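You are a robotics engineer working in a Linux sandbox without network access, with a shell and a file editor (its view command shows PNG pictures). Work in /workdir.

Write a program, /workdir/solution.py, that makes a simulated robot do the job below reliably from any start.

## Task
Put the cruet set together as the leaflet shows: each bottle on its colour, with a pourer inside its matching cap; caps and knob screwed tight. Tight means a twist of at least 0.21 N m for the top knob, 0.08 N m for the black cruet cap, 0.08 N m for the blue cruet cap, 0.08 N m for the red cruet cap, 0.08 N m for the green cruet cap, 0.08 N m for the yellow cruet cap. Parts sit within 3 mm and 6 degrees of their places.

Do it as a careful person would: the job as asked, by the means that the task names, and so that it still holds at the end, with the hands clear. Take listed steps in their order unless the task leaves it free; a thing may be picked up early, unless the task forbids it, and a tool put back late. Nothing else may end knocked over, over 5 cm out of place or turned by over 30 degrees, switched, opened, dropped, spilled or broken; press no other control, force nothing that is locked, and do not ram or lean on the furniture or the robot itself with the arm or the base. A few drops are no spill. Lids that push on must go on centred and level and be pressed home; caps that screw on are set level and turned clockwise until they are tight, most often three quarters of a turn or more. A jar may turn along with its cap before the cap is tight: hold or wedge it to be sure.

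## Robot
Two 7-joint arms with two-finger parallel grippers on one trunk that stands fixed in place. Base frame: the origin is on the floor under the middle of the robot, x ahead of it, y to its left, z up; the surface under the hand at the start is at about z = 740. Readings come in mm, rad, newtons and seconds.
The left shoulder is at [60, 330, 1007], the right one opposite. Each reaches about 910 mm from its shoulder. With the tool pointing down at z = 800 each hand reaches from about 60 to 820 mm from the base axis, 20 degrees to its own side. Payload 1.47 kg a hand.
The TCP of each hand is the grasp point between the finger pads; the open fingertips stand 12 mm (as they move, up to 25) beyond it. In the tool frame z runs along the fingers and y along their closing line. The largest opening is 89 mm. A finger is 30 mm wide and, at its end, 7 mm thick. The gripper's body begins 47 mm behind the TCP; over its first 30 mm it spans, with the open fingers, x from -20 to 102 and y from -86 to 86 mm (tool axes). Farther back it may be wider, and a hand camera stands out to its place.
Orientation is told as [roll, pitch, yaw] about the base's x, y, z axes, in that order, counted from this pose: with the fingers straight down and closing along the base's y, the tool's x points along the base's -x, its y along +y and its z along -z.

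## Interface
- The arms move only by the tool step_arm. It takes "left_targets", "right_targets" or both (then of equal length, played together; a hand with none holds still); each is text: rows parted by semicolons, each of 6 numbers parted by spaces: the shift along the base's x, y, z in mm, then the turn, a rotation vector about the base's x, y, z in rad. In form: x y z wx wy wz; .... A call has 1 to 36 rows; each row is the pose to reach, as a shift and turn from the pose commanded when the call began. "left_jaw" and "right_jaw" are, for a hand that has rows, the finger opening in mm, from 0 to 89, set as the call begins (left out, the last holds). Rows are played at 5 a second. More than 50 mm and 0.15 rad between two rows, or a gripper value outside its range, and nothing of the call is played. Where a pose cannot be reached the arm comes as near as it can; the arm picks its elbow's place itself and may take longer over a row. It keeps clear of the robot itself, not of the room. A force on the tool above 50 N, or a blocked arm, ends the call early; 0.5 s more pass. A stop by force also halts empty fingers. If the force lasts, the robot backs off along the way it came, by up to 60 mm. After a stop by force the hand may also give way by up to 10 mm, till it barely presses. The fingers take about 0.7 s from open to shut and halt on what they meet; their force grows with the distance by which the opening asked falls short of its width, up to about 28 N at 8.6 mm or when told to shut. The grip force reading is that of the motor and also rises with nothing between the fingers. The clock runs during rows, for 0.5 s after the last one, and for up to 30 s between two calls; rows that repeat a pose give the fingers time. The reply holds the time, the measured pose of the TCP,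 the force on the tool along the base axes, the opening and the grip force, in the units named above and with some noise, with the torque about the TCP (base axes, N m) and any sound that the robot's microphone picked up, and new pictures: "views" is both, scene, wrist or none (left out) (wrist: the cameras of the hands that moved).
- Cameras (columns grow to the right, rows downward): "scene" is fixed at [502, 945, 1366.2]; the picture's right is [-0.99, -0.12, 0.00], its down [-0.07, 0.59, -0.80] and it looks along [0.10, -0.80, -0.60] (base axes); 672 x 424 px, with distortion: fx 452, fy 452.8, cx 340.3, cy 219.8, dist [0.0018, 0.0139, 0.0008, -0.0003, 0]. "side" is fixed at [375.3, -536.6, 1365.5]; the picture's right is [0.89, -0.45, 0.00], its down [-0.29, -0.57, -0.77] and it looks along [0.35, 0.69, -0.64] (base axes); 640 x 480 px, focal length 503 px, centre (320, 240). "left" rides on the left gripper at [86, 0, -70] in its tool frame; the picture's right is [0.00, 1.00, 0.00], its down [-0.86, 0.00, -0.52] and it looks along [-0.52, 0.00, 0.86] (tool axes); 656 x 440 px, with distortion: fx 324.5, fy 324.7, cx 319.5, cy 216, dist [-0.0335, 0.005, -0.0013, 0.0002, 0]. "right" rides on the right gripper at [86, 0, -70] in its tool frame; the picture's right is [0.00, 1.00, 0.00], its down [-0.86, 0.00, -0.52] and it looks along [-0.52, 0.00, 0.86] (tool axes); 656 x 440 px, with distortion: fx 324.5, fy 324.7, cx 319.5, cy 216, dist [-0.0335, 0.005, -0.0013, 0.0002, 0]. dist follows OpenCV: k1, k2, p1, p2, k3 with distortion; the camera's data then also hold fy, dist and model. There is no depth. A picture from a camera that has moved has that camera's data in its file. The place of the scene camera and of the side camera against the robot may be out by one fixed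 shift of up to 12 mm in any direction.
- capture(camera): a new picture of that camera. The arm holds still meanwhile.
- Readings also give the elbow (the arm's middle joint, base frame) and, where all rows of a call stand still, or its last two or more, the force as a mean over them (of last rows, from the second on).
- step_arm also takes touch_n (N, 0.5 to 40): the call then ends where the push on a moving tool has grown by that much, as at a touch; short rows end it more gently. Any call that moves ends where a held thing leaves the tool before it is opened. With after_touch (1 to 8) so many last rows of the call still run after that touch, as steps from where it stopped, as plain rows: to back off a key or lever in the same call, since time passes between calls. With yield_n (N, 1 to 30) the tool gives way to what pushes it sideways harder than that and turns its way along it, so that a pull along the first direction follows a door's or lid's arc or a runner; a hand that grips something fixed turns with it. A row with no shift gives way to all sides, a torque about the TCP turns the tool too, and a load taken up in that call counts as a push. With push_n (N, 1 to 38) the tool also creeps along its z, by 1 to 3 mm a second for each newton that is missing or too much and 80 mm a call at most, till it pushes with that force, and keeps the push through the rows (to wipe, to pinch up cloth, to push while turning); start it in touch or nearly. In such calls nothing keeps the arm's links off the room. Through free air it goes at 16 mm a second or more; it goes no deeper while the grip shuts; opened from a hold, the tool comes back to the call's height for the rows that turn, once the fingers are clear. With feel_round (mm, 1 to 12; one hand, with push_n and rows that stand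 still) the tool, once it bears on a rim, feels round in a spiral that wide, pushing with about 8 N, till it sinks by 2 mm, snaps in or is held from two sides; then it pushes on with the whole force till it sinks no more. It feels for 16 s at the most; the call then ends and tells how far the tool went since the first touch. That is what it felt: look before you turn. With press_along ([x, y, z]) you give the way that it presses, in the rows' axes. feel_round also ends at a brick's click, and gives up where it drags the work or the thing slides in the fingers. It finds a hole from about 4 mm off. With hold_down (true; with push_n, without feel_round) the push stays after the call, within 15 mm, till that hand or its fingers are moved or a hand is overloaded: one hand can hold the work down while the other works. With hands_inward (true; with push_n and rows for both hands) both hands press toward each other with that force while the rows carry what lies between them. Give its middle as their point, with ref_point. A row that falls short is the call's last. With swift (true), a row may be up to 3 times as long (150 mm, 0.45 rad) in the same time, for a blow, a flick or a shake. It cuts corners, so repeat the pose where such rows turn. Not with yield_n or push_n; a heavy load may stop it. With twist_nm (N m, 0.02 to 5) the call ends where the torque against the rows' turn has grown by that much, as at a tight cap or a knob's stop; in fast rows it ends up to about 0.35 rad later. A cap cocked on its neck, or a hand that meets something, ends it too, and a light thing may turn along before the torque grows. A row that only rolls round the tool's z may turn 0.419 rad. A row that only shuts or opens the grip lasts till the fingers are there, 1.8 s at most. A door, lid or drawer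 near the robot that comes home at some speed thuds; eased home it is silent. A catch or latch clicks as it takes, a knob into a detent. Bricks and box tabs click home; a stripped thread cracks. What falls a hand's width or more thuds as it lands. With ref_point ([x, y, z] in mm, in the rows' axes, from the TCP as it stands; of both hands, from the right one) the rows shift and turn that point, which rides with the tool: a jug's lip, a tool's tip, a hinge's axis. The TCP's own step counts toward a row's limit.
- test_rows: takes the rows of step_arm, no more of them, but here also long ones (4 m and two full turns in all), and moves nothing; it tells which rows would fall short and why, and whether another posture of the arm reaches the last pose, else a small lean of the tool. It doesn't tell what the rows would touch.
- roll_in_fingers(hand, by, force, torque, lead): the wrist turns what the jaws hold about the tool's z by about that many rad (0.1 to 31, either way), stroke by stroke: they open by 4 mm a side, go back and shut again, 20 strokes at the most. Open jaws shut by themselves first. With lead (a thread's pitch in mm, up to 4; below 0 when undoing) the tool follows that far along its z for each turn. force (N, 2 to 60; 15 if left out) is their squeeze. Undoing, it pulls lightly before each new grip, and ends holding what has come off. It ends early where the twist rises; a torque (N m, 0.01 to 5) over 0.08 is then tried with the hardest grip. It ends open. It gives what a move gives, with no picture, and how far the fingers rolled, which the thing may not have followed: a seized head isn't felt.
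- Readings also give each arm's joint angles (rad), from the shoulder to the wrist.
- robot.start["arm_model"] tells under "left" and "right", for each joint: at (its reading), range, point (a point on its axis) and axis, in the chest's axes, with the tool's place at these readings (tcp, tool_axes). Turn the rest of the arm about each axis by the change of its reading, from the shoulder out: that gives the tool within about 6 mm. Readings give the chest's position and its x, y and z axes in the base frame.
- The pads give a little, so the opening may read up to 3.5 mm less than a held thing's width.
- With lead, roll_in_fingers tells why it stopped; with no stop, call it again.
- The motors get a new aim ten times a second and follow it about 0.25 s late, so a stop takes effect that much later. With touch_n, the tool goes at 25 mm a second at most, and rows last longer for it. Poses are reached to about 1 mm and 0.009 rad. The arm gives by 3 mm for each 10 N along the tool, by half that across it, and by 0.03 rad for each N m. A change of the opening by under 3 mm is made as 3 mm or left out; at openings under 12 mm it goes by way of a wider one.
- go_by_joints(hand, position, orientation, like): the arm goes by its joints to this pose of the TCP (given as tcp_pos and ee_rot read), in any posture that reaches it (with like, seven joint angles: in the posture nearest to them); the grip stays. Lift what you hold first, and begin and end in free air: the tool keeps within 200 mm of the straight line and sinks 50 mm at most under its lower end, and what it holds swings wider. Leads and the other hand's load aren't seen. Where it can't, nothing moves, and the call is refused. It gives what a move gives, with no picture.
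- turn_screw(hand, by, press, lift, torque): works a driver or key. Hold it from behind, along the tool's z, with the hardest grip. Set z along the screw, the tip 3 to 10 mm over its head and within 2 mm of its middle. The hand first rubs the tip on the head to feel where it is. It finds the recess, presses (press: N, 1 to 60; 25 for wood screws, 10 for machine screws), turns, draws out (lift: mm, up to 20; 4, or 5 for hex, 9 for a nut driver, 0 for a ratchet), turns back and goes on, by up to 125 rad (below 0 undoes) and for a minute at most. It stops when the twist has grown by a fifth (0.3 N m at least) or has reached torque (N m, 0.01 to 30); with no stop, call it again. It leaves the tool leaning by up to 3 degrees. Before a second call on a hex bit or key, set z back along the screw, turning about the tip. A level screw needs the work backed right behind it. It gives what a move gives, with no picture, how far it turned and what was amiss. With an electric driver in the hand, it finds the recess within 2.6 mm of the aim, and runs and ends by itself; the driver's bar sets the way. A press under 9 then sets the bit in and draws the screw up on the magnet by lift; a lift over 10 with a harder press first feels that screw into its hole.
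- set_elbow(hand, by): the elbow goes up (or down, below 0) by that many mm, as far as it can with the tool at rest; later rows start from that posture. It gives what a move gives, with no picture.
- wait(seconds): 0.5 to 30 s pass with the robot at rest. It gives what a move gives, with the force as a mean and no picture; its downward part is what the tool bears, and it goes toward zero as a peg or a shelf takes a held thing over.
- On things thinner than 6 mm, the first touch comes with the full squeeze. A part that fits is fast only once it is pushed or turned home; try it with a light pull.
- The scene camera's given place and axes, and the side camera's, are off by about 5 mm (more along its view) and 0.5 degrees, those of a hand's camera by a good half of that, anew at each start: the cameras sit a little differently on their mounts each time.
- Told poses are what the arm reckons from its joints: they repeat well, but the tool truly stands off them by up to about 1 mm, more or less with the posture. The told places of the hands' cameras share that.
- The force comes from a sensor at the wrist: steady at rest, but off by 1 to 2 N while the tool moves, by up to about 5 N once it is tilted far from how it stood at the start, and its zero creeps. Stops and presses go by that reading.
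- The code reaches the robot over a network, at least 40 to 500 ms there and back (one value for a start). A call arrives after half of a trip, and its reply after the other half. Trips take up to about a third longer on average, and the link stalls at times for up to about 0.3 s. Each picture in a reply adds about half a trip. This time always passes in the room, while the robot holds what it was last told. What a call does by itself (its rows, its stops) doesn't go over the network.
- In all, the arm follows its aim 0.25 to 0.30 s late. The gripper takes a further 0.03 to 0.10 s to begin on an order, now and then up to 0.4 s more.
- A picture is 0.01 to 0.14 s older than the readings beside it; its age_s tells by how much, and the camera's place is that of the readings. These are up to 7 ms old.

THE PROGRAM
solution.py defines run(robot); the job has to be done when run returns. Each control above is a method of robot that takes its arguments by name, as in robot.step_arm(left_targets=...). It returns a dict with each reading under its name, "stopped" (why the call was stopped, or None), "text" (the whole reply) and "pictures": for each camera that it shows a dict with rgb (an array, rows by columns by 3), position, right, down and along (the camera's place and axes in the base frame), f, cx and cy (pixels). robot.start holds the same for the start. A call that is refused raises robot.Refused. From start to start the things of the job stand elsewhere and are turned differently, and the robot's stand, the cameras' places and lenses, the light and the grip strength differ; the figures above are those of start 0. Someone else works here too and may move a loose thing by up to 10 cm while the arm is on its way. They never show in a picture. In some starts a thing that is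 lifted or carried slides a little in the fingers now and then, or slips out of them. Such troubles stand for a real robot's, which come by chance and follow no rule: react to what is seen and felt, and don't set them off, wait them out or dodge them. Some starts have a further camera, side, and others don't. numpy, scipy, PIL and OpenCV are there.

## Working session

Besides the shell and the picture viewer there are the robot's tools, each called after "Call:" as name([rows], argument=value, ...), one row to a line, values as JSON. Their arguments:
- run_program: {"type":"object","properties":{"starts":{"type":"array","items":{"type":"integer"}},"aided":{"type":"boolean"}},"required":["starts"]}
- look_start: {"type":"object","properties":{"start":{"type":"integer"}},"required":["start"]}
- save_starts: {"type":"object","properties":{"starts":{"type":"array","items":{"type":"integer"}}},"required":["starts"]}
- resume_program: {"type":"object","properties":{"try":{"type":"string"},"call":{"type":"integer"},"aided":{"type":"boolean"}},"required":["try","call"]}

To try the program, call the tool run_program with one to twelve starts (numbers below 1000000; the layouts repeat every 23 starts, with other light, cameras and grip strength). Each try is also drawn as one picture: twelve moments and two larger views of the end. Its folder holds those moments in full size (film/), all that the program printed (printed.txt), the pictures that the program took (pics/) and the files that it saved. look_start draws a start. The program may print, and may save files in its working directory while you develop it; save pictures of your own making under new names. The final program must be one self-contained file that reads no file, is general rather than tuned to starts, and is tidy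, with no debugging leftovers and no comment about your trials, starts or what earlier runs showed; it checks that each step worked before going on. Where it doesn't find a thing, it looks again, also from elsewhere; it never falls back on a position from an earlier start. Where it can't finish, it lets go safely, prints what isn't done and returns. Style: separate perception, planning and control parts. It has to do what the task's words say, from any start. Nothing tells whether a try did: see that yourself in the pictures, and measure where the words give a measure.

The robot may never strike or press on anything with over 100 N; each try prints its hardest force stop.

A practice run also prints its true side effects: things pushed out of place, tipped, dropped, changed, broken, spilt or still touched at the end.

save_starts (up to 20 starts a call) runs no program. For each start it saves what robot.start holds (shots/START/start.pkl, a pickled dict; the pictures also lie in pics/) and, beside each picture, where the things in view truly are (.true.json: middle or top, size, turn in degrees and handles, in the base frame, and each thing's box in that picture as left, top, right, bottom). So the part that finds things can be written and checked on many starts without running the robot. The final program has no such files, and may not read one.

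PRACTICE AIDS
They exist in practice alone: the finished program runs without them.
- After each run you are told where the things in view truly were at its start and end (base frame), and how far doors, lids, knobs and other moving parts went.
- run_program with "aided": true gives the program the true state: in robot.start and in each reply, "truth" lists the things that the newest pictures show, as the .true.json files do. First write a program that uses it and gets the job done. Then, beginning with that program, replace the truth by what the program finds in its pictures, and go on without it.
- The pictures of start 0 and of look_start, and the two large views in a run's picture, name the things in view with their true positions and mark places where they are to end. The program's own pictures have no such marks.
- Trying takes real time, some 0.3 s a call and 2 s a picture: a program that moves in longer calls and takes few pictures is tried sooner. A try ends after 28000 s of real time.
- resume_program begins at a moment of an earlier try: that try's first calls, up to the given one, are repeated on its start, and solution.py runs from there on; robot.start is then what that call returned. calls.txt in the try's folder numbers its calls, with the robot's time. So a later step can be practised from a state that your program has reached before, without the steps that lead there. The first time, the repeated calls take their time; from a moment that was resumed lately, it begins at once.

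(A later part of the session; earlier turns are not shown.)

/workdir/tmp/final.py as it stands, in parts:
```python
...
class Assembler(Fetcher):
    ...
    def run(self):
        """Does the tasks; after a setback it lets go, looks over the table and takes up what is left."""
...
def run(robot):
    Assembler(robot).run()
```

```bash
cd /workdir && sed -n 1701,2050p solution.py
```

```text
def set_down(arm, pose, relief):
    """Lowers the load till it touches; returns it as it then lies."""
    arm.travel(pose, relief)
    height = lower(arm, pose, 16, 3)
    if height > 15:
        raise Setback(f"the {arm.load.part.name} met something")
    return let_go(arm, 6).raised(-height)


def withdraw(arm):
    """Draws what the fingers hold a little way up; returns whether it came, and goes back if it is caught."""
    start = arm.aim
    arm.glide(start.raised(8), 3)
    caught = arm.force[2] < arm.free_force[2] - 2.6
    if caught:
        arm.glide(start, 3)
    return not caught


def lever_off(arm, relief):
    """Frees a load that sits tight on a fitting of the mat: takes it deeper and slowly tips it over its own edge."""
    room = arm.bulk(arm.pose, arm.opening)[0][:, 2].min() - MAT
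    load = replace(arm.load, pose=arm.load.pose.raised(-np.clip(room - 6, 0, 14)))
    let_go(arm, 4)
    approach(arm, load.pose)
    clasp(arm, load.width)
    sides = [unit(across(sign * load.pose.axes[:, 1], UP)) for sign in (-1, 1)]
    ways = [[load.pose.moved(turn=angle * np.cross(UP, side), about=load.part.origin + side * load.width / 2)
             for angle in np.linspace(0, 25 * DEG, 108)] for side in sides]
    way = max(ways, key=lambda poses: (arm.allows(poses[-1]), arm.clearance(poses[-1], load.width, relief)))
    arm.play(way)
    if withdraw(arm):
        arm.glide(load.pose.raised(18), 4, 0.06)
        arm.load = load
    else:
        arm.play(way[::-4])


class Screwing:
    """Turns a knob or a cap clockwise in strokes; each begins at a pose and sweeps an angle."""
    PRESS = 2.5  # how far the hand aims below the part, to push it lightly

    def __init__(self, arm, shape, begin, sweep):
        self.arm, self.shape, self.begin, self.sweep = arm, shape, begin, sweep
        self.pitch, self.tight, self.enough = THREADS[shape]
        self.width = STANDING_GRIP[shape][1]
        self.idle = 0.0

    @property
    def turned(self):
        return self.arm.twist(self.begin) - self.arm.twist(self.arm.aim)

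    @property
    def torque(self):
        return self.arm.torque[2] - self.idle

    def pose(self, angle, press):
        return self.begin.moved(-UP * (press + self.pitch * angle / (2 * np.pi)), -UP * angle)

    def take(self):
        self.arm.glide(self.begin, swing=0.38)
        self.idle = self.arm.torque[2]
        clasp(self.arm, self.width)
        self.arm.glide(self.pose(0, self.PRESS), rest=0)

    def leave(self):
        end = self.pose(self.turned, 0)
        self.arm.glide(end, rest=0, jaw=self.width + 7)
        self.begin = replace(self.begin, origin=end.origin)

    def run_down(self, turns, torque):
        """Turns briskly till the part resists with a torque, by so many turns at most."""
        for _ in range(int(np.ceil(turns * 2 * np.pi / abs(self.sweep)))):
            self.take()
            seated = self.arm.glide(self.pose(self.sweep, self.PRESS), swing=0.25, rest=0, twist_nm=torque)
            self.leave()
            if seated:
                return

    def tighten(self, strokes):
        """Turns slowly, and then bit by bit, up to the torque aimed at; returns whether the part is tight."""
        for _ in range(strokes):
            self.take()
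            self.arm.glide(self.pose(self.sweep, self.PRESS), swing=0.05, twist_nm=0.4 * self.enough)
            borne = self.torque
            while borne < self.enough and self.turned < self.sweep - 0.01:
                self.arm.glide(self.pose(min(self.sweep, self.turned + 0.06), self.PRESS))
                borne = max(borne, self.torque)
            self.leave()
            if borne >= 1.25 * self.tight:
                return True
        return False

    def undo(self, turns):
        """Turns back, so that a part that is cocked on its thread comes free and settles."""
        self.arm.grip(self.width + 12)
        approach(self.arm, self.begin)
        Screwing(self.arm, self.shape, self.pose(self.sweep, 0), -self.sweep).run_down(turns, 3 * self.enough)


def touch_top(arm, part):
    """Feels with shut fingers how far the top of a part is above where it belongs; -4 if there is nothing."""
    goal = grip_pose(part, part.shape.height, 0, arm.aim.axes, 0.9)
    arm.glide(goal.raised(max(14, arm.aim.origin[2] - goal.origin[2])), 7)
    arm.grip(0)
    proud = lower(arm, goal, 14, np.inf)
    arm.glide(arm.aim.raised(20), rest=0)
    return proud


# --------------------------------------------------------------------------------------------
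# The job: looking
# --------------------------------------------------------------------------------------------

# Where each camera goes to see the whole table (x, y, the hand's lean in degrees), and how these
# places are shifted from one survey to the next.
SURVEY = {"left": [(470, 600, 36), (670, 600, 33), (670, 380, 33), (670, 160, 33), (470, 160, 36), (470, 380, 36)],
          "right": [(470, -240, 36), (690, -240, 33), (690, -110, 33), (670, 20, 33), (470, 20, 36), (470, -110, 36)]}
SURVEY_SHIFTS = [(0, 0, 0), (-30, -60, 0), (15, 60, 0)]


class Lookout:
    """Moves the cameras about and keeps the bench up to date."""

    def __init__(self, robot):
        self.robot, self.bench = robot, Bench()
        self.arms = {side: Arm(robot, side) for side in SIDES}
        self.left, self.right = self.arms.values()
        self.finger_views = []
        self.survey_shifts = cycle(SURVEY_SHIFTS)

    def use(self, side):
        """An arm, with the other one out of its way."""
        self.arms["left" if side == "right" else "right"].park(self.bench.relief())
        return self.arms[side]

    def look_from(self, arm, pose, opening=None):
        arm.travel(pose, self.bench.relief(), opening)
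        if arm.aim.origin[2] > pose.origin[2] + 5 and arm.glide(pose, touch_n=4):
            raise Setback(f"the {arm.side} hand met something")
        return arm.look()

    def calibrate_cameras(self):
        """Learns from each hand's own fingers how its camera sits, and from the bare table its colour cast."""
        finger_views = []
        for arm in self.arms.values():
            arm.home()
        for arm in self.arms.values():
            arm.glide(Pose(np.array([380, arm.shoulder[1], 930]), hand_axes(0.0, 25 * DEG)), jaw=0)
            views = [arm.look()]
            arm.grip(89)
            views.append(arm.look())
            find_fingers(arm.camera, views)
            calibrate(views)
            arm.camera.tint = table_tint(views[0])
            finger_views += views
        self.finger_views = finger_views

    def sweep(self):
        """Views of the whole table."""
        shift, views = next(self.survey_shifts), []
        for side in ("right", "left"):
            arm = self.use(side)
            for x, y, lean in SURVEY[side]:
                eye = np.array([x, y, TABLE + 315]) + shift
                axes = hand_axes(arm.outward(eye), lean * DEG)
                views.append(self.look_from(arm, Pose(eye - axes @ EYE, axes), 89))
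        return views

    def survey(self):
        """Finds the stand and the loose parts anew; returns whether it found all."""
        bench, views = self.bench, self.sweep()
        if not bench.mats:
            mats = find_mats(views)
            if len(mats) < 2:
                raise Setback("the mats were not found")
            *bench.mats, bench.leaflet = calibrate(self.finger_views, views, [*mats, find_leaflet(views, mats)])
        stand = find_stand(views, stand_with(tuple(bench.fitted)))
        if not stand:
            raise Setback("the stand was not found")
        bench.stand = replace(stand, shape=STAND)
        wanted = [part.kind for part in KIT if part not in bench.fitted]
        finder = Finder(views, [stand, bench.leaflet], bench.mats, work_area(bench.mats))
        bench.loose = [upmost(part) for part in finder.find(wanted)]
        return len(bench.loose) == len(wanted)

    def see_stand(self, view, others=()):
        """Takes the stand's place from a view."""
        bench = self.bench
        stand = track(bench.assembly(), [view], [*bench.loose, *others])
        if stand.score < 0.35:
            raise Setback("the stand is not where it was")
        bench.stand = replace(stand, shape=STAND)
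        bench.stand = refine(bench.stand, [view], SLIDE_AND_TURN, [*bench.things(bench.stand), *others], (3, 2, 2))

    def look_at_stand(self, step=KIT[0], twist=0):
        """A view with the left camera over a seat on the stand; the twist is in degrees."""
        arm, place = self.left, self.bench.on_stand(step).origin
        axes = hand_axes(arm.outward(place) + twist * DEG)
        view = self.look_from(arm, Pose(at_height(place, CRUISE) - axes @ [35, 0, 0], axes), 89)
        self.see_stand(view)
        return view

    def inspect(self, part, grasp):
        """Finds a loose part anew, from close by, with the hand that is to take it."""
        arm, bench = self.use(grasp.side), self.bench
        poses = viewpoints(arm, part, grasp.pose, bench.things(part), bench.relief(), 2 if stands(part) else 3)
        seen = find_again(part, [self.look_from(arm, pose, 89) for pose in poses], bench.things(part), bench.mats)
        if not seen:
            raise Setback(f"the {part.name} is not where it was")
        bench.loose[bench.loose.index(part)] = seen
        return seen

    def see_load(self, view):
        """Takes the height of the left hand's load in its fingers, and the stand's place, from a view."""
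        arm = self.left
        held = arm.load.at(arm.pose)
        arm.load = replace(arm.load, part=find_in_hand(held, view), pose=arm.pose)
        self.see_stand(view, [arm.load.part])

    def sees_on_rod(self, step):
        """Whether the short sleeve or the guard shows in its seat, from one of several sides."""
        bench = self.bench
        for twist in (0, 70, -70):
            view = self.look_at_stand(step, twist)
            seat = bench.on_stand(step)
            if step.shape is GUARD:
                seen = find_guard_turn(seat, view, bench.things())
            else:
                seen = refine(seat, [view], (2, 2, 4, 0, 0, 0), bench.things(), (6, 4, 3, 2))
            shows = presence(seen, view, bench.things()) > LEAST_PRESENCE[step.shape]
            if shows and norm(seen.origin - seat.origin) < 4:
                return True
        return False

    def feels_on_rod(self, step):
        """Whether the fingers, shut on the rod, find the long sleeve there."""
        arm, (station, width) = self.left, STANDING_GRIP[step.shape]
        self.look_at_stand(step)
        pose = grip_pose(self.bench.on_stand(step), station, width, arm.aim.axes)
        arm.travel(pose, self.bench.relief(), width + 14)
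        approach(arm, pose)
        arm.grip(0)
        found = abs(arm.opening - width) < 3.5
        arm.grip(width + 14)
        return found

    def feel_seat(self, step):
        """How far the top of what is in a seat stands above that of a seated part."""
        seat = self.bench.on_stand(step)
        radial = heading_of(seat.origin - self.bench.stand.origin)
        self.look_at_stand(step, wrap(radial - self.left.outward(seat.origin), np.pi) / DEG)
        return touch_top(self.left, self.bench.on_stand(step))


# --------------------------------------------------------------------------------------------
# The job: fetching
# --------------------------------------------------------------------------------------------

class Fetcher(Lookout):
    """Moves loose things about."""

    def choose(self, part, at_hand=None, keep_off=None):
        """The best grasp that an arm can carry out, and a pose to let go at, or None if the part can go to its seat."""
        bench, relief = self.bench, self.bench.relief(part)
        if stands(part) and keep_off is None:
            for grasp in grasps(self.left, part, relief, straight=True)[:12]:
                if self.use("left").can_visit([(grasp.pose, None)], bench.relief()):
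                    return grasp, None
        spots = free_spots(bench.relief(part, keep_off=keep_off), bench.mats)
        for grasp, release in islice(transfers(part, relief, spots, at_hand), 60):
            if self.use(grasp.side).can_visit([(grasp.pose, None), (release, grasp)], relief):
                return grasp, release
        return None, None

    def take(self, part, keep_off=None):
        """Looks closely at a part and picks it up. Returns it in the left hand, or set down in a better way.

        Returns None if it cannot be taken.
        """
        bench = self.bench
        for arm in self.arms.values():
            if arm.wound_up:
                arm.park(bench.relief())
        grasp, _ = self.choose(part, None, keep_off)
        if grasp:
            part = self.inspect(part, grasp)
            self.arms[grasp.side].raise_elbow()
            grasp, release = self.choose(part, grasp.side, keep_off)
        if not grasp:
            return None
        arm = self.arms[grasp.side]
        pick(arm, grasp, bench.relief())
        bench.loose.remove(part)
        if not withdraw(arm):
            lever_off(arm, bench.relief())
            raise Setback(f"the {part.name} sat tight on the mat")
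        if release:
            part = upmost(set_down(arm, release, bench.relief()))
            bench.loose.append(part)
        return part

    def make_room(self, place):
        """Moves one of the loose parts round a place away from it."""
        for part in sorted(self.bench.loose, key=lambda part: apart(part.middle, place) - part.shape.radius):
            if 10 < apart(part.middle, place) < 150 + part.shape.radius and self.take(part, keep_off=place):
                return
        raise Setback("there is no room for the hand")

    def fetch(self, step):
        """Gets a part for this step into the left hand, upright."""
        for _ in range(7):
            parts = [part for part in self.bench.loose if part.kind == step.kind]
            if not parts:
                raise Setback(f"the {step.name} was not found")
            parts.sort(key=lambda part: 300 * part.tilt + apart(part.origin, self.left.shoulder))
            if not any(map(self.take, parts)):
                self.make_room(parts[0].middle)
            if self.left.load:
                return
        raise Setback(f"the {step.name} could not be stood up")

    def put_aside(self, arm):
        """Sets a load down at a free spot, or else where it was taken from."""
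        relief = self.bench.relief()
        for spot in free_spots(self.bench.relief(keep_off=self.bench.stand.origin), self.bench.mats):
            for _, pose in set_downs(arm, arm.load, [spot], relief)[:3]:
                if arm.can_visit([(pose, arm.load)], relief):
                    set_down(arm, pose, relief)
                    return
        lower(arm, arm.aim.raised(TABLE - arm.load.at(arm.aim).skin()[:, 2].min()), 16, 3)
        let_go(arm, 6)

    def clear_hands(self):
        """Lets go of everything and parks both hands."""
        for arm in sorted(self.arms.values(), key=lambda arm: not arm.load):
            if arm.load and (self.bench.relief().depth(arm.load.at(arm.pose).skin()) < -8 or withdraw(arm)):
                self.put_aside(arm)
            arm.load = None
            if arm.squeeze > 5:
                arm.grip(arm.opening + 8)
            arm.park(self.bench.relief())

    def draw_up_stand(self):
        """Brings the stand to where both hands can work on it, by its rod or by its knob."""
        bench = self.bench
        self.look_at_stand()
        if bench.work_spot is None or apart(bench.work_spot, bench.stand.origin) > 45:
```

```bash
cd /workdir && sed -n 2051,2330p solution.py
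```

```text
            bench.work_spot = work_spot(bench.relief(bench.stand, *bench.fitted), bench.mats)
            if apart(bench.work_spot, bench.stand.origin) > 30:
                arm, handle = self.use("left"), bench.on_stand(KIT[3]) if bench.fitted else bench.stand
                station, width = STANDING_GRIP[handle.shape]
                pose = grip_pose(handle, station, width, hand_axes(arm.outward(handle.origin)))
                pick(arm, Grasp("left", bench.assembly(), pose, width, 44), bench.relief())
                arm.glide(arm.aim.raised(25), 8, rest=0)
                release = arm.load.pose_for(bench.work_spot, pose.axes)
                stand = set_down(arm, release, bench.relief(bench.stand, *bench.fitted))
                bench.stand = resting(STAND, stand.origin, TABLE, stand.heading)
                self.look_at_stand()


# --------------------------------------------------------------------------------------------
# The job: the leaflet's steps
# --------------------------------------------------------------------------------------------

class Assembler(Fetcher):
    """Goes through the leaflet's steps, looking before each and checking it afterwards."""
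    SETBACKS_A_TASK, SETBACKS_IN_ALL = 6, 24

    def __init__(self, robot):
        super().__init__(robot)
        self.done, self.setbacks = set(), 0

    def set_up_stand(self, step):
        """Draws the stand up and looks at it from all sides, which also tells more closely how the left camera sits."""
        bench = self.bench
        self.draw_up_stand()
        views = [self.look_at_stand(step, twist) for twist in (45, 135, -135, -45)]
        bench.stand, = calibrate(self.finger_views, views, [bench.stand], bench.loose)

    def aim_at_seat(self, step):
        """Looks at the load and at its seat; returns the pose that puts the one in the other."""
        arm, bench = self.left, self.bench
        goal = seating(arm, arm.load, bench.on_stand(step), bench.relief())
        beside = goal.moved(-45 * goal.axes[:, 0] + (WAY_IN[step.shape][0] + 20) * UP)
        view = self.look_from(arm, arm.above(beside, arm.load, bench.relief()))
        self.see_load(view)
        seat = bench.on_stand(step)
        if step in BENEATH:
            below = BENEATH[step]
            neck = refine(bench.on_stand(below), [view], SLIDE, [arm.load.part, *bench.things(below)], (6, 4, 3, 2))
            if neck.score > 0.22 and apart(neck.origin, seat.origin) < 3:
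                seat = replace(seat, origin=at_height(neck.origin, seat.origin[2]))
            elif not self.setbacks:
                raise Setback(f"the {below.name} does not show in its seat")
        return seating(arm, arm.load, seat, bench.relief())

    def off_seat(self, step):
        """How far the load is from its seat."""
        return self.left.load.at(self.left.pose).origin - self.bench.on_stand(step).origin

    def insert(self, step):
        """Lowers the load into its seat. If it stops on a rim, it aims anew and then also feels round for the hole."""
        arm, (entry, inside, rest) = self.left, WAY_IN[step.shape]
        for attempt in range(3):
            goal = self.aim_at_seat(step).raised(rest)
            arm.travel(goal, self.bench.relief())
            height = lower(arm, goal, entry - rest + 7, 1.5)
            if step in ON_ROD and height > 2.5:
                jiggle(arm)
                height = lower(arm, goal, entry, 1.5)
            if abs(height) > 2.5:
                self.see_load(arm.look())
            if attempt and inside < self.off_seat(step)[2] < entry + 4:
                arm.play([arm.aim] * 3, feel_round=4, push_n=6)
                lower(arm, arm.aim.raised(rest - self.off_seat(step)[2]), entry, 1.5)
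                self.see_load(arm.look())
            off = self.off_seat(step)
            if (off[2] < inside and norm(off[:2]) < 5) or not withdraw(arm):
                return
        raise Setback(f"the {step.name} did not go in")

    def take_out(self, part):
        """Takes hold of a part that sits askew under the left hand."""
        arm, (station, width) = self.left, STANDING_GRIP[part.shape]
        pose = grip_pose(part, station, width, arm.aim.axes)
        arm.grip(width + 30)
        lower(arm, pose.raised(4), 12, np.inf)
        arm.grip(0)
        if arm.opening > 5:
            arm.load = Grasp("left", part, arm.pose, arm.opening, width + 30)

    def check_seat(self, step):
        """Finds out and notes whether a part of the kit is in its seat. One that sits askew is taken out."""
        bench = self.bench
        self.use("left")
        if step.shape in LEAST_PRESENCE:
            there = seated = self.sees_on_rod(step)
        elif step.shape is LONG_SLEEVE:
            there = seated = self.feels_on_rod(step)
        else:
            proud = self.feel_seat(step)
            there, seated = proud > -3.4, -1.5 < proud < (WAY_IN[step.shape][1] if step.shape in THREADS else 1.5)
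        bench.fitted = [part for part in KIT if (seated if part is step else part in bench.fitted)]
        self.done.discard(("fit", None if seated else step))
        if there and not seated:
            self.take_out(bench.on_stand(step).raised(proud))
            raise Setback(f"the {step.name} sat askew")
        return seated

    def require(self, step):
        if not self.check_seat(step):
            raise Setback(f"the {step.name} is not in its seat")

    def fit(self, step):
        """Puts a part in its seat; a knob or a cap is also started on its thread."""
        arm = self.left
        if self.setbacks and self.check_seat(step):
            return
        if self.setbacks and step in BENEATH:
            self.require(BENEATH[step])
        self.fetch(step)
        self.insert(step)
        part = let_go(arm, 4)
        if step.shape in THREADS:
            begin = grip_pose(part, *STANDING_GRIP[step.shape], hand_axes(arm.outward(part.origin) + 2.3))
            Screwing(arm, step.shape, begin, 4.6).run_down(1 if step.shape is KNOB else 2.1, 0.06)
        self.require(step)

    def align_guard(self, step):
        """Turns the guard till its rings are right over the stand's."""
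        arm, bench = self.use("left"), self.bench
        for _ in range(4):
            view = self.look_at_stand()
            seat = bench.on_stand(step)
            guard = find_guard_turn(seat, view, bench.things(step))
            error = wrap(guard.heading - seat.heading, SLOT_ANGLE)
            if abs(error) < 1.2 * DEG:
                return
            pose = ring_grip(arm, guard, bench.relief(step))
            arm.travel(pose, bench.relief(), RING_WIDTH + 10)
            approach(arm, pose)
            clasp(arm, RING_WIDTH)
            arm.play([pose.moved(turn=-UP * angle, about=seat.origin) for angle in np.linspace(0, error, 8)])
            arm.grip(RING_WIDTH + 10)
        raise Setback("the guard's rings are not over the stand's")

    def hold_stand(self):
        """Presses the stand down with the right hand."""
        bench = self.bench
        for _ in range(3):
            pose = pressing(self.right, bench.stand, bench.relief())
            if self.right.clearance(pose.raised(2), 0, bench.relief()) < 0:
                self.make_room(pose.to_base(-80 * UP))
        arm = self.use("right")
        arm.travel(pose, bench.relief(), 0)
        arm.raise_elbow()
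        approach(arm, pose.raised(6))
        if not arm.glide(pose.raised(-6), 1, touch_n=3):
            raise Setback("the right hand missed the stand")
        arm.glide(arm.aim.raised(-4), 1)

    def screw_home(self, part, screwing, strokes):
        """Tightens a knob or a cap, and checks by its torque and by its height that it is home."""
        if not screwing.tighten(strokes):
            raise Setback(f"the {part.name} did not get tight")
        if touch_top(self.left, part) > 1.6:
            screwing.undo(1.5)
            raise Setback(f"the {part.name} is not screwed home")

    def tighten_knob(self, step):
        """Screws the knob tight while the right hand holds the stand."""
        arm, bench = self.left, self.bench
        self.draw_up_stand()
        self.hold_stand()
        self.look_at_stand()
        knob = bench.on_stand(step)
        begin = grip_pose(knob.raised(4), *STANDING_GRIP[KNOB], hand_axes(arm.outward(knob.origin) + 2.3))
        arm.travel(begin, bench.relief(), 42)
        approach(arm, begin)
        screwing = Screwing(arm, KNOB, begin, 4.6)
        screwing.run_down(8, 0.09)
        self.screw_home(knob, screwing, 3)
        self.clear_hands()

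    def turn_stand(self, angle):
        """Turns the stand clockwise by its knob, lifted just enough to be free of the table."""
        arm, bench = self.left, self.bench
        knob = bench.on_stand(KIT[3])
        begin = grip_pose(knob, *STANDING_GRIP[KNOB], hand_axes(arm.outward(knob.origin) + angle / 2))
        arm.travel(begin, bench.relief(), 42)
        approach(arm, begin)
        clasp(arm, STANDING_GRIP[KNOB][1])
        arm.glide(begin.raised(4.5), 2)
        arm.glide(begin.moved(4.5 * UP, -UP * angle), swing=0.1, twist_nm=0.2)
        arm.glide(Pose(begin.origin, arm.aim.axes), 2)
        arm.grip(42)
        bench.stand = bench.stand.moved(turn=UP * begin.turn_to(arm.pose))

    def turn_needed(self, step):
        """How far the stand has to turn clockwise for a slot to face the right hand; a little past that will do."""
        heading = self.bench.stand.heading if self.bench.stand else 0.0
        return (heading + heading_of(-step.origin) - HOLD_HEADING + 0.2) % (2 * np.pi) - 0.2

    def present(self, step):
        """Turns the stand till a slot faces the right hand."""
        for _ in range(5):
            self.draw_up_stand()
            if self.turn_needed(step) < 0.2:
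                return
            self.turn_stand(min(self.turn_needed(step), 3))
        raise Setback("the stand did not turn")

    def tighten_cap(self, step):
        """Screws a cap tight while the right hand holds its bottle."""
        left, right, bench = self.left, self.right, self.bench
        if self.setbacks:
            self.require(step)
        self.present(step)
        cap = bench.on_stand(step)
        hold = holding(replace(cap, origin=at_height(cap.origin, bench.stand.middle[2])))
        ready = hold.moved(-70 * level(HOLD_HEADING))
        if norm(right.pose.origin - ready.origin) > 30:
            self.use("right").travel(ready, bench.relief(), 60)
            right.raise_elbow()
        approach(right, ready)
        approach(right, hold)
        clasp(right, 41)
        axes = hand_axes(HOLD_HEADING)
        view = self.look_from(left, Pose(at_height(cap.origin, CRUISE) - axes @ [20, 0, 0], axes), 42)
        seen = refine(cap, [view], SLIDE, bench.things(step), (8, 6, 4, 3, 2))
        begin = grip_pose(seen, *STANDING_GRIP[CAP], hand_axes(HOLD_HEADING + 45 * DEG))
        left.glide(replace(begin, origin=at_height(begin.origin, CRUISE)))
        approach(left, begin)
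        self.screw_home(seen, Screwing(left, CAP, begin, 90 * DEG), 14)
        right.grip(60)
        right.glide(ready, 15)

    def tasks(self):
        """What is still to be done, in order: for each a verb, a part of the kit and the method."""
        short_sleeve, guard, long_sleeve, knob, *cruet_parts = KIT
        tasks = [("make ready for", short_sleeve, self.set_up_stand), ("fit", short_sleeve, self.fit),
                 ("fit", guard, self.fit), ("align", guard, self.align_guard), ("fit", long_sleeve, self.fit),
                 ("fit", knob, self.fit), ("tighten", knob, self.tighten_knob), ("check", guard, self.align_guard),
                 *(("fit", step, self.fit) for step in cruet_parts),
                 *(("tighten", cap, self.tighten_cap) for cap in sorted(KIT[-5:], key=self.turn_needed))]
        return [task for task in tasks if task[:2] not in self.done]

    def get_bearings(self):
        """Frees the hands and finds everything, at the outset and after a setback."""
        if not self.finger_views:
            self.calibrate_cameras()
        if self.setbacks:
            self.clear_hands()
        if not self.survey() and not self.setbacks:
            self.survey()

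    def run(self):
        """Does the tasks; after a setback it lets go, looks over the table and takes up what is left."""
        total = 0
        while self.tasks() and self.setbacks < self.SETBACKS_A_TASK and total < self.SETBACKS_IN_ALL:
            verb, step, method = self.tasks()[0]
            try:
                if self.setbacks or not self.bench.stand:
                    self.get_bearings()
                method(step)
                self.done.add((verb, step))
                self.setbacks = 0
            except (Setback, self.robot.Refused) as setback:
                print(f"Setback on trying to {verb} the {step.name}: {setback}")
                self.setbacks, total = self.setbacks + 1, total + 1
        for _ in range(3):
            with suppress(Setback, self.robot.Refused):
                self.clear_hands()
                break
        left_over = "; ".join(f"{verb} the {step.name}" for verb, step, _ in self.tasks())
        print(f"Not done: {left_over}." if left_over else "The cruet set is assembled.")


def run(robot):
    Assembler(robot).run()
```

Call:
run_program(starts=[18,19,20,21,22], aided=false)

```text
start 18: the program ran to its end; ended at 2388 s after 1177 calls; force stops 0; side effects: none; picture: runs/037_start18/film.png
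truly, at the start (base frame, mm): cruet stand middle [508.0, 154.0, 815.0], turned -176.0 degrees; short sleeve middle [474.0, 450.0, 768.0], turned 133.0 degrees; long sleeve middle [486.0, 522.0, 773.0], turned -16.0 degrees; ring guard middle [673.0, 391.0, 760.0], turned 155.0 degrees; black banded cruet middle [665.0, -95.0, 798.0], turned -90.0 degrees; pourer middle [470.0, -186.0, 763.0], turned 81.0 degrees; blue banded cruet middle [515.0, -20.0, 798.0], turned -90.0 degrees; pourer middle [731.0, -76.0, 763.0], turned -38.0 degrees; red banded cruet middle [664.0, -26.0, 798.0], turned 3.0 degrees; pourer middle [723.0, -129.0, 763.0], turned 11.0 degrees; green banded cruet middle [571.0, -56.0, 798.0], turned -4.0 degrees; pourer middle [629.0, -144.0, 763.0], turned 1.0 degrees; yellow banded cruet middle [582.0, 7.0, 798.0], turned 18.0 degrees; pourer middle [509.0, -92.0, 763.0], turned 53.0 degrees; top knob middle [510.0, 325.0, 763.0], turned 90.0 degrees; black cruet cap middle [674.0, -253.0, 766.0], turned -176.0 degrees
truly, at the end (base frame, mm): cruet stand middle [424.0, 152.0, 815.0], turned -139.0 degrees; long sleeve middle [425.0, 152.0, 845.0], turned -19.0 degrees; ring guard middle [428.0, 157.0, 802.0], turned 150.0 degrees; black banded cruet middle [386.0, 197.0, 804.0], turned -47.0 degrees; pourer middle [429.0, 93.0, 855.0], turned 33.0 degrees; blue banded cruet middle [371.0, 130.0, 804.0], turned -95.0 degrees; pourer middle [455.0, 202.0, 855.0], turned 27.0 degrees; red banded cruet middle [430.0, 93.0, 804.0], turned -35.0 degrees; pourer middle [386.0, 197.0, 855.0], turned 45.0 degrees; green banded cruet middle [481.0, 139.0, 804.0], turned 9.0 degrees; pourer middle [481.0, 138.0, 855.0], turned 45.0 degrees;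 yellow banded cruet middle [455.0, 202.0, 804.0], turned 47.0 degrees; pourer middle [371.0, 130.0, 855.0], turned 63.0 degrees; top knob middle [424.0, 152.0, 891.0], turned 87.0 degrees; black cruet cap middle [386.0, 197.0, 857.0], turned -122.0 degrees; blue cruet cap middle [371.0, 130.0, 857.0], turned -115.0 degrees
Setback on trying to fit the guard: the guard slipped
Setback on trying to fit the knob: the knob is not where it was
Setback on trying to fit the yellow bottle: the yellow bottle slipped
The cruet set is assembled.

start 19: the program ran to its end; ended at 2344 s after 1082 calls; force stops 0; side effects: none; picture: runs/037_start19/film.png
truly, at the start (base frame, mm): cruet stand middle [493.0, 154.0, 815.0], turned 6.0 degrees; short sleeve middle [555.0, 444.0, 768.0], turned -177.0 degrees; long sleeve middle [497.0, 501.0, 783.0], turned -177.0 degrees; ring guard middle [673.0, 457.0, 760.0], turned -92.0 degrees; black banded cruet middle [705.0, -110.0, 798.0], turned -73.0 degrees; pourer middle [624.0, -87.0, 763.0], turned -147.0 degrees; blue banded cruet middle [548.0, -22.0, 798.0], turned 97.0 degrees; pourer middle [555.0, -170.0, 763.0], turned -90.0 degrees; red banded cruet middle [624.0, 86.0, 761.0], turned 0.0 degrees; pourer middle [472.0, -131.0, 763.0], turned -84.0 degrees; green banded cruet middle [475.0, -54.0, 798.0], turned 162.0 degrees; pourer middle [624.0, -137.0, 763.0], turned -25.0 degrees; yellow banded cruet middle [615.0, -20.0, 798.0], turned -90.0 degrees; pourer middle [604.0, -190.0, 763.0], turned 145.0 degrees; top knob middle [510.0, 325.0, 763.0], turned 90.0 degrees; black cruet cap middle [651.0, -185.0, 766.0], turned 167.0 degrees
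truly, at the end (base frame, mm): cruet stand middle [412.0, 139.0, 815.0], turned 77.0 degrees; long sleeve middle [412.0, 139.0, 845.0], turned -128.0 degrees; ring guard middle [407.0, 137.0, 802.0], turned -67.0 degrees; black banded cruet middle [470.0, 126.0, 804.0], turned 8.0 degrees; pourer middle [373.0, 182.0, 855.0], turned 0.0 degrees; blue banded cruet middle [442.0, 190.0, 804.0], turned -176.0 degrees; pourer middle [360.0, 117.0, 855.0], turned 5.0 degrees; red banded cruet middle [373.0, 182.0, 804.0], turned -173.0 degrees; pourer middle [442.0, 190.0, 855.0], turned 1.0 degrees; green banded cruet middle [360.0, 117.0, 804.0], turned -124.0 degrees; pourer middle [418.0, 81.0, 855.0], turned 90.0 degrees; yellow banded cruet middle [418.0, 81.0, 804.0], turned -7.0 degrees; pourer middle [470.0, 125.0, 855.0], turned -137.0 degrees; top knob middle [412.0, 139.0, 891.0], turned 126.0 degrees; black cruet cap middle [470.0, 126.0, 857.0], turned -91.0 degrees; blue cruet cap middle [442.0, 190.0, 857.0], turned -107.0 degrees
The cruet set is assembled.

start 20: the program ran to its end; ended at 2522 s after 1169 calls; force stops 0; side effects: none; picture: runs/037_start20/film.png
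truly, at the start (base frame, mm): cruet stand middle [535.0, 206.0, 815.0], turned -178.0 degrees; short sleeve middle [539.0, 402.0, 768.0], turned -178.0 degrees; long sleeve middle [524.0, 569.0, 773.0], turned -11.0 degrees; ring guard middle [700.0, 480.0, 760.0], turned 42.0 degrees; black banded cruet middle [801.0, -35.0, 798.0], turned 60.0 degrees; pourer middle [519.0, -16.0, 763.0], turned 92.0 degrees; blue banded cruet middle [565.0, 30.0, 798.0], turned -90.0 degrees; pourer middle [603.0, -199.0, 763.0], turned -82.0 degrees; red banded cruet middle [756.0, 161.0, 788.0], turned -91.0 degrees; pourer middle [505.0, -116.0, 753.0], turned 161.0 degrees; green banded cruet middle [641.0, -72.0, 798.0], turned 87.0 degrees; pourer middle [567.0, -16.0, 763.0], turned 95.0 degrees; yellow banded cruet middle [680.0, 47.0, 798.0], turned 134.0 degrees; pourer middle [811.0, -142.0, 763.0], turned 80.0 degrees; top knob middle [704.0, 306.0, 753.0], turned 38.0 degrees; black cruet cap middle [541.0, -63.0, 766.0], turned 6.0 degrees
truly, at the end (base frame, mm): cruet stand middle [425.0, 201.0, 815.0], turned -139.0 degrees; short sleeve middle [426.0, 201.0, 774.0], turned -159.0 degrees; long sleeve middle [425.0, 201.0, 845.0], turned -13.0 degrees; ring guard middle [431.0, 200.0, 802.0], turned 77.0 degrees; black banded cruet middle [387.0, 244.0, 804.0], turned 88.0 degrees; pourer middle [372.0, 178.0, 855.0], turned 106.0 degrees; blue banded cruet middle [373.0, 178.0, 804.0], turned -84.0 degrees; pourer middle [455.0, 252.0, 855.0], turned -59.0 degrees; red banded cruet middle [431.0, 144.0, 804.0], turned -26.0 degrees; pourer middle [483.0, 189.0, 855.0], turned -161.0 degrees; green banded cruet middle [483.0, 189.0, 804.0], turned 164.0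 degrees; yellow banded cruet middle [455.0, 252.0, 804.0], turned 162.0 degrees; pourer middle [387.0, 244.0, 855.0], turned 118.0 degrees; top knob middle [425.0, 201.0, 891.0], turned 98.0 degrees; black cruet cap middle [387.0, 244.0, 857.0], turned 14.0 degrees; blue cruet cap middle [373.0, 178.0, 857.0], turned 6.0 degrees
Setback on trying to fit the knob: the knob slipped
Setback on trying to fit the pourer: the left hand shut to 0 mm instead of 11 mm
The cruet set is assembled.

start 21: the program ran to its end; ended at 2237 s after 1081 calls; force stops 0; side effects: none; picture: runs/037_start21/film.png
truly, at the start (base frame, mm): cruet stand middle [551.0, 109.0, 815.0], turned -5.0 degrees; short sleeve middle [622.0, 454.0, 768.0], turned 83.0 degrees; long sleeve middle [604.0, 492.0, 773.0], turned 25.0 degrees; ring guard middle [699.0, 345.0, 760.0], turned -90.0 degrees; black banded cruet middle [684.0, -135.0, 798.0], turned -178.0 degrees; pourer middle [506.0, -159.0, 753.0], turned -121.0 degrees; blue banded cruet middle [565.0, -70.0, 798.0], turned -90.0 degrees; pourer middle [754.0, -127.0, 763.0], turned 111.0 degrees; red banded cruet middle [717.0, -52.0, 798.0], turned -109.0 degrees; pourer middle [647.0, -198.0, 763.0], turned -32.0 degrees; green banded cruet middle [615.0, -145.0, 798.0], turned -90.0 degrees; pourer middle [704.0, -226.0, 763.0], turned 165.0 degrees; yellow banded cruet middle [632.0, -73.0, 798.0], turned -114.0 degrees; pourer middle [528.0, -296.0, 763.0], turned 37.0 degrees; top knob middle [560.0, 275.0, 763.0], turned 90.0 degrees; black cruet cap middle [799.0, -153.0, 766.0], turned -10.0 degrees
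truly, at the end (base frame, mm): cruet stand middle [429.0, 101.0, 815.0], turned 5.0 degrees; short sleeve middle [429.0, 101.0, 774.0], turned 82.0 degrees; long sleeve middle [429.0, 101.0, 845.0], turned -69.0 degrees; ring guard middle [425.0, 106.0, 802.0], turned -139.0 degrees; black banded cruet middle [435.0, 42.0, 804.0], turned 143.0 degrees; pourer middle [487.0, 87.0, 855.0], turned -84.0 degrees; blue banded cruet middle [487.0, 88.0, 804.0], turned -71.0 degrees; red banded cruet middle [460.0, 152.0, 804.0], turned -54.0 degrees; green banded cruet middle [391.0, 144.0, 804.0], turned -69.0 degrees; yellow banded cruet middle [377.0, 79.0, 804.0], turned -80.0 degrees; top knob middle [429.0, 101.0, 891.0], turned 73.0 degrees; black cruet cap middle [435.0, 42.0, 857.0], turned -26.0 degrees; blue cruet cap middle [487.0, 88.0, 857.0], turned -67.0 degrees; red cruet cap middle [460.0, 152.0, 857.0], turned 153.0 degrees; green cruet cap middle [391.0, 144.0, 857.0], turned -36.0 degrees; yellow cruet cap middle [377.0, 79.0, 857.0], turned -99.0 degrees
The cruet set is assembled.

start 22: the program ran to its end; ended at 2975 s after 1267 calls; force stops 0; side effects: none; picture: runs/037_start22/film.png
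truly, at the start (base frame, mm): cruet stand middle [607.0, 109.0, 815.0], turned 96.0 degrees; short sleeve middle [492.0, 395.0, 768.0], turned 76.0 degrees; long sleeve middle [524.0, 502.0, 749.0], turned 1.0 degrees; ring guard middle [674.0, 439.0, 760.0], turned -71.0 degrees; black banded cruet middle [665.0, -145.0, 798.0], turned -90.0 degrees; pourer middle [449.0, -266.0, 750.0], turned 147.0 degrees; blue banded cruet middle [515.0, -70.0, 798.0], turned -90.0 degrees; pourer middle [550.0, -185.0, 763.0], turned 20.0 degrees; red banded cruet middle [687.0, -62.0, 798.0], turned -168.0 degrees; pourer middle [688.0, -193.0, 763.0], turned 44.0 degrees; green banded cruet middle [601.0, -131.0, 798.0], turned -100.0 degrees; pourer middle [739.0, -238.0, 763.0], turned 80.0 degrees; yellow banded cruet middle [615.0, -70.0, 798.0], turned -90.0 degrees; pourer middle [632.0, -261.0, 763.0], turned -32.0 degrees; top knob middle [555.0, 262.0, 763.0], turned 169.0 degrees; black cruet cap middle [523.0, -287.0, 766.0], turned 96.0 degrees
truly, at the end (base frame, mm): cruet stand middle [414.0, 122.0, 815.0], turned 149.0 degrees; short sleeve middle [414.0, 122.0, 774.0], turned 98.0 degrees; long sleeve middle [414.0, 122.0, 845.0], turned 104.0 degrees; ring guard middle [409.0, 120.0, 802.0], turned -67.0 degrees; black banded cruet middle [446.0, 173.0, 804.0], turned 10.0 degrees; pourer middle [445.0, 173.0, 855.0], turned -157.0 degrees; blue banded cruet middle [376.0, 166.0, 804.0], turned -51.0 degrees; pourer middle [376.0, 166.0, 855.0], turned 90.0 degrees; red banded cruet middle [361.0, 100.0, 804.0], turned -92.0 degrees; pourer middle [472.0, 108.0, 855.0], turned -121.0 degrees; green banded cruet middle [419.0, 65.0, 804.0], turned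 14.0 degrees; pourer middle [419.0, 65.0, 855.0], turned 52.0 degrees; yellow banded cruet middle [472.0, 108.0, 804.0], turned -15.0 degrees; pourer middle [361.0, 100.0, 855.0], turned 41.0 degrees; top knob middle [414.0, 122.0, 891.0], turned -161.0 degrees; black cruet cap middle [446.0, 173.0, 857.0], turned -139.0 degrees
Setback on trying to fit the guard: the guard slipped
Setback on trying to fit the green bottle: the green bottle slipped
Setback on trying to fit the pourer: the pourer slipped
The cruet set is assembled.
```

```bash
cd /workdir && ls runs/037_start18 && ls runs/037_start18/film && head -c 1500 runs/037_start18/calls.txt && echo && tail -n 30 runs/037_start18/calls.txt | cut -c1-260; cat runs/037_start18/printed.txt; md5sum solution.py
```

```text
calls.txt
film
film.png
pics
printed.txt
solution.py
00_0s.png
01_81s.png
02_136s.png
03_222s.png
04_374s.png
05_580s.png
06_798s.png
07_1049s.png
08_1293s.png
09_1596s.png
10_1972s.png
11_2388s.png
1 3.9 s go_by_joints
2 7.6 s go_by_joints
3 9.6 s step_arm
4 9.6 s capture
5 11.1 s step_arm
6 11.1 s capture
7 13.3 s step_arm
8 13.4 s capture
9 14.8 s step_arm
10 14.9 s capture
11 17.7 s step_arm
12 18.6 s step_arm
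13 20.1 s step_arm
14 20.2 s capture
15 22.7 s step_arm
16 22.8 s capture
17 24.6 s step_arm
18 24.7 s capture
19 26.5 s step_arm
20 26.6 s capture
21 28.8 s step_arm
22 28.9 s capture
23 30.7 s step_arm
24 30.8 s capture
25 34.5 s step_arm
26 36.3 s step_arm
27 36.4 s capture
28 38.6 s step_arm
29 38.7 s capture
30 40.9 s step_arm
31 41.0 s capture
32 43.4 s step_arm
33 43.5 s capture
34 45.8 s step_arm
35 45.8 s capture
36 48.1 s step_arm
37 48.1 s capture
38 80.6 s step_arm
39 80.6 s capture
40 82.9 s step_arm
41 86.0 s step_arm
42 87.1 s step_arm
43 88.5 s step_arm
44 90.5 s step_arm
45 92.4 s step_arm
46 96.0 s step_arm
47 97.0 s step_arm
48 98.0 s step_arm
49 99.4 s step_arm
50 99.5 s capture
51 101.7 s step_arm
52 101.7 s capture
53 105.1 s step_arm
54 105.2 s capture
55 113.2 s step_arm
56 113.2 s capture
57 116.7 s step_arm
58 116.7 s capture
59 117.2 s test_rows
60 121.8 s step_arm
61 126.3 s step_arm
62 126.4 s capture
63 128.5 s step_arm
64 128.5 s capture
65 129.1 s test_rows
66 131.2 s step_arm
67 133.9 s step_arm
68 134.9 s step_arm
69 136.3 s step_arm
70 140.2 s step_arm
71 140.2 s capture
72 142.4 s step_arm
73 143.3 s step_arm
74 145.7 s step_arm
75 146.9 s step_arm
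76 150.9 s step_arm
77 153.4 s step_arm
78 161.2 s step_arm
79 166.6 s step_ar
1148 2336.3 s step_arm
1149 2337.8 s step_arm
1150 2338.8 s step_arm
1151 2339.8 s step_arm
1152 2341.6 s step_arm
1153 2341.6 s capture
1154 2342.9 s step_arm
1155 2347.0 s step_arm
1156 2348.8 s step_arm
1157 2352.8 s step_arm
1158 2352.8 s capture
1159 2355.1 s step_arm
1160 2359.0 s step_arm
1161 2360.0 s step_arm
1162 2361.0 s step_arm
1163 2361.8 s step_arm
1164 2362.7 s step_arm
1165 2363.7 s step_arm
1166 2364.7 s step_arm
1167 2365.7 s step_arm
1168 2367.0 s step_arm
1169 2368.6 s step_arm
1170 2369.8 s step_arm
1171 2373.0 s step_arm
1172 2373.8 s step_arm
1173 2374.8 s step_arm
1174 2376.6 s step_arm
1175 2377.6 s step_arm
1176 2382.0 s step_arm
1177 2388.5 s step_arm
Setback on trying to fit the guard: the guard slipped
Setback on trying to fit the knob: the knob is not where it was
Setback on trying to fit the yellow bottle: the yellow bottle slipped
The cruet set is assembled.
68d33e32aa02eaa121cbbf3063d30867  solution.py
```

View /workdir/runs/037_start18/film.png

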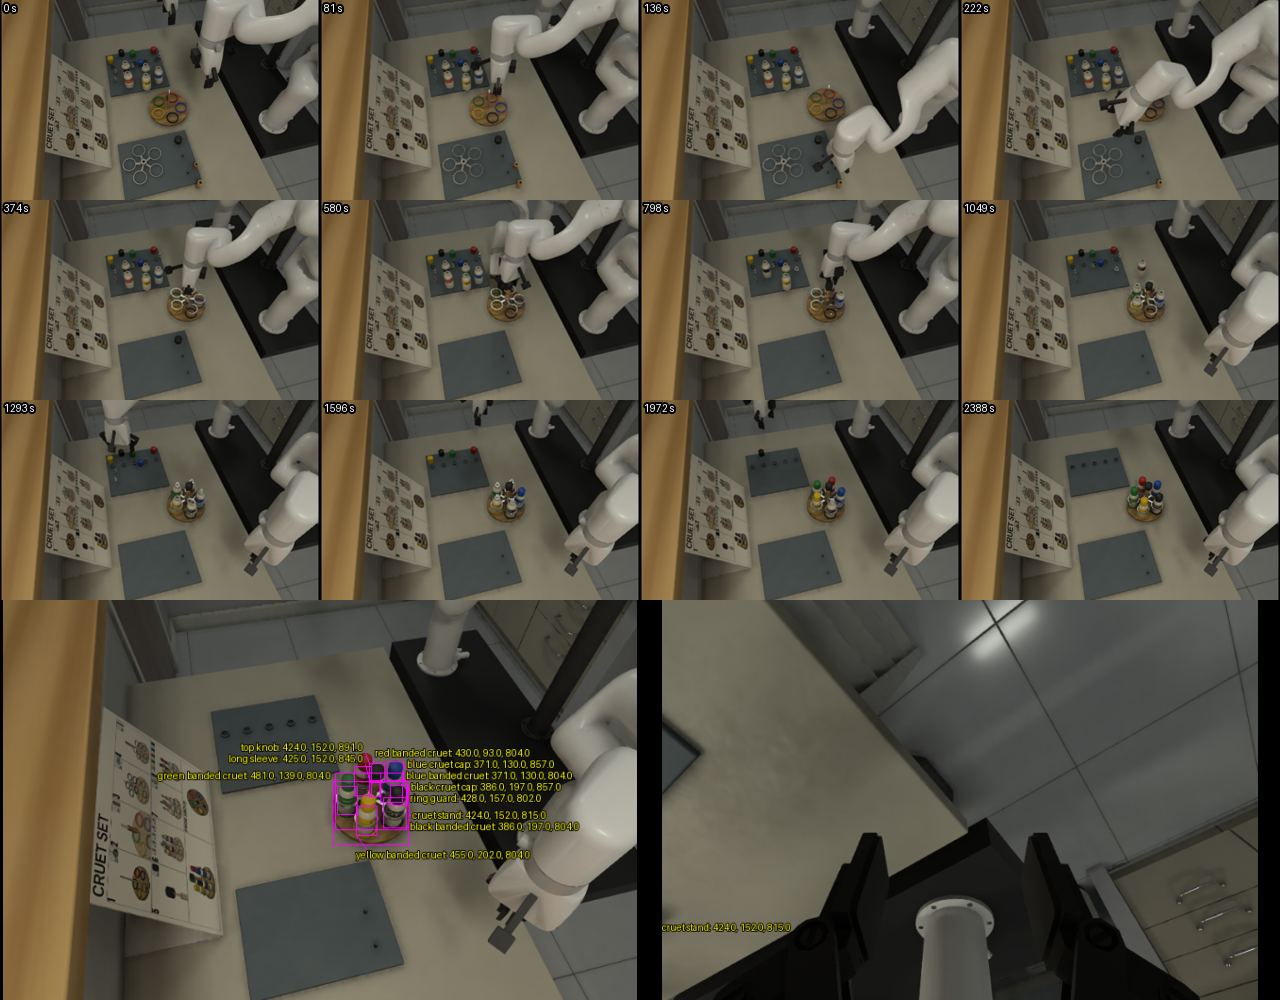

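View /workdir/runs/037_start21/film.png

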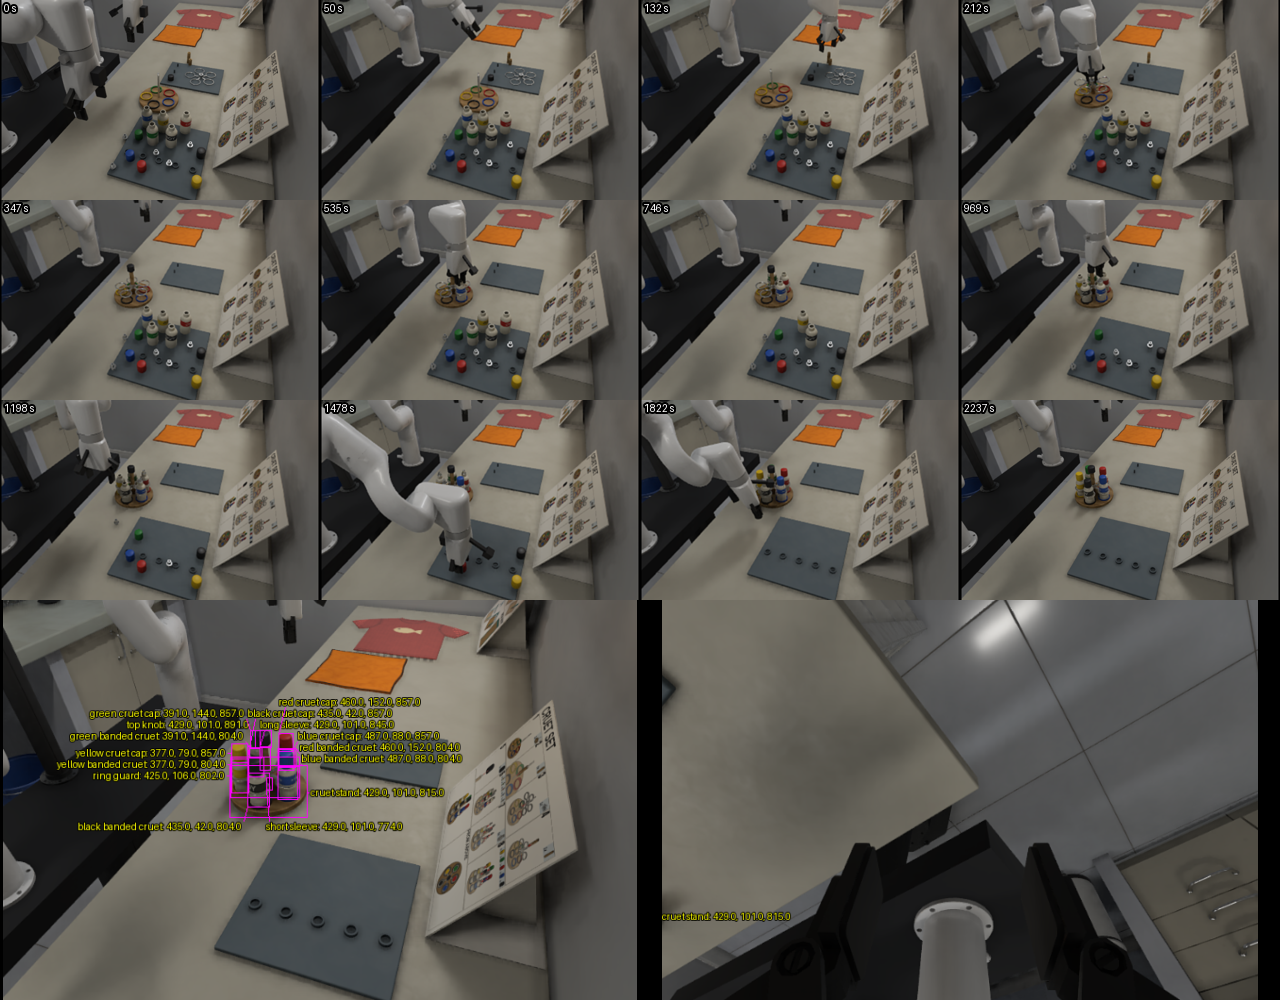

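```bash
cd /workdir && cat > dev/ends.py <<'E'
"""Montage of the last scene moment and the last left-hand picture of each try of a run."""
import sys,glob
from PIL import Image, ImageDraw
dirs=[d for p in sys.argv[2:] for d in sorted(glob.glob('/workdir/runs/'+p))]
W,H=640,430
im=Image.new('RGB',(2*W,H*len(dirs)))
for i,d in enumerate(dirs):
    a=Image.open(sorted(glob.glob(d+'/film/*.png'))[-1]).convert('RGB'); a.thumbnail((W,H)); im.paste(a,(0,i*H))
    ps=sorted(glob.glob(d+'/pics/*left*.png')+glob.glob(d+'/pics/*left*.jpg'),key=lambda p:int(p.split('/')[-1].split('_')[0]))
    b=Image.open(ps[-1]).convert('RGB'); b.thumbnail((W,H)); im.paste(b,(W,i*H))
    ImageDraw.Draw(im).text((4,i*H+14),d.split('/')[-1]+' '+ps[-1].split('/')[-1],fill=(255,255,0))
im.save(sys.argv[1])
E
python3 dev/ends.py tmp/ends37.png 037_start19 037_start20 037_start22; ls runs/037_start19/pics | wc -l;  ls runs/037_start19/pics | tail -4
```

```text
302
989_left.json
989_left.png
996_left.json
996_left.png
```

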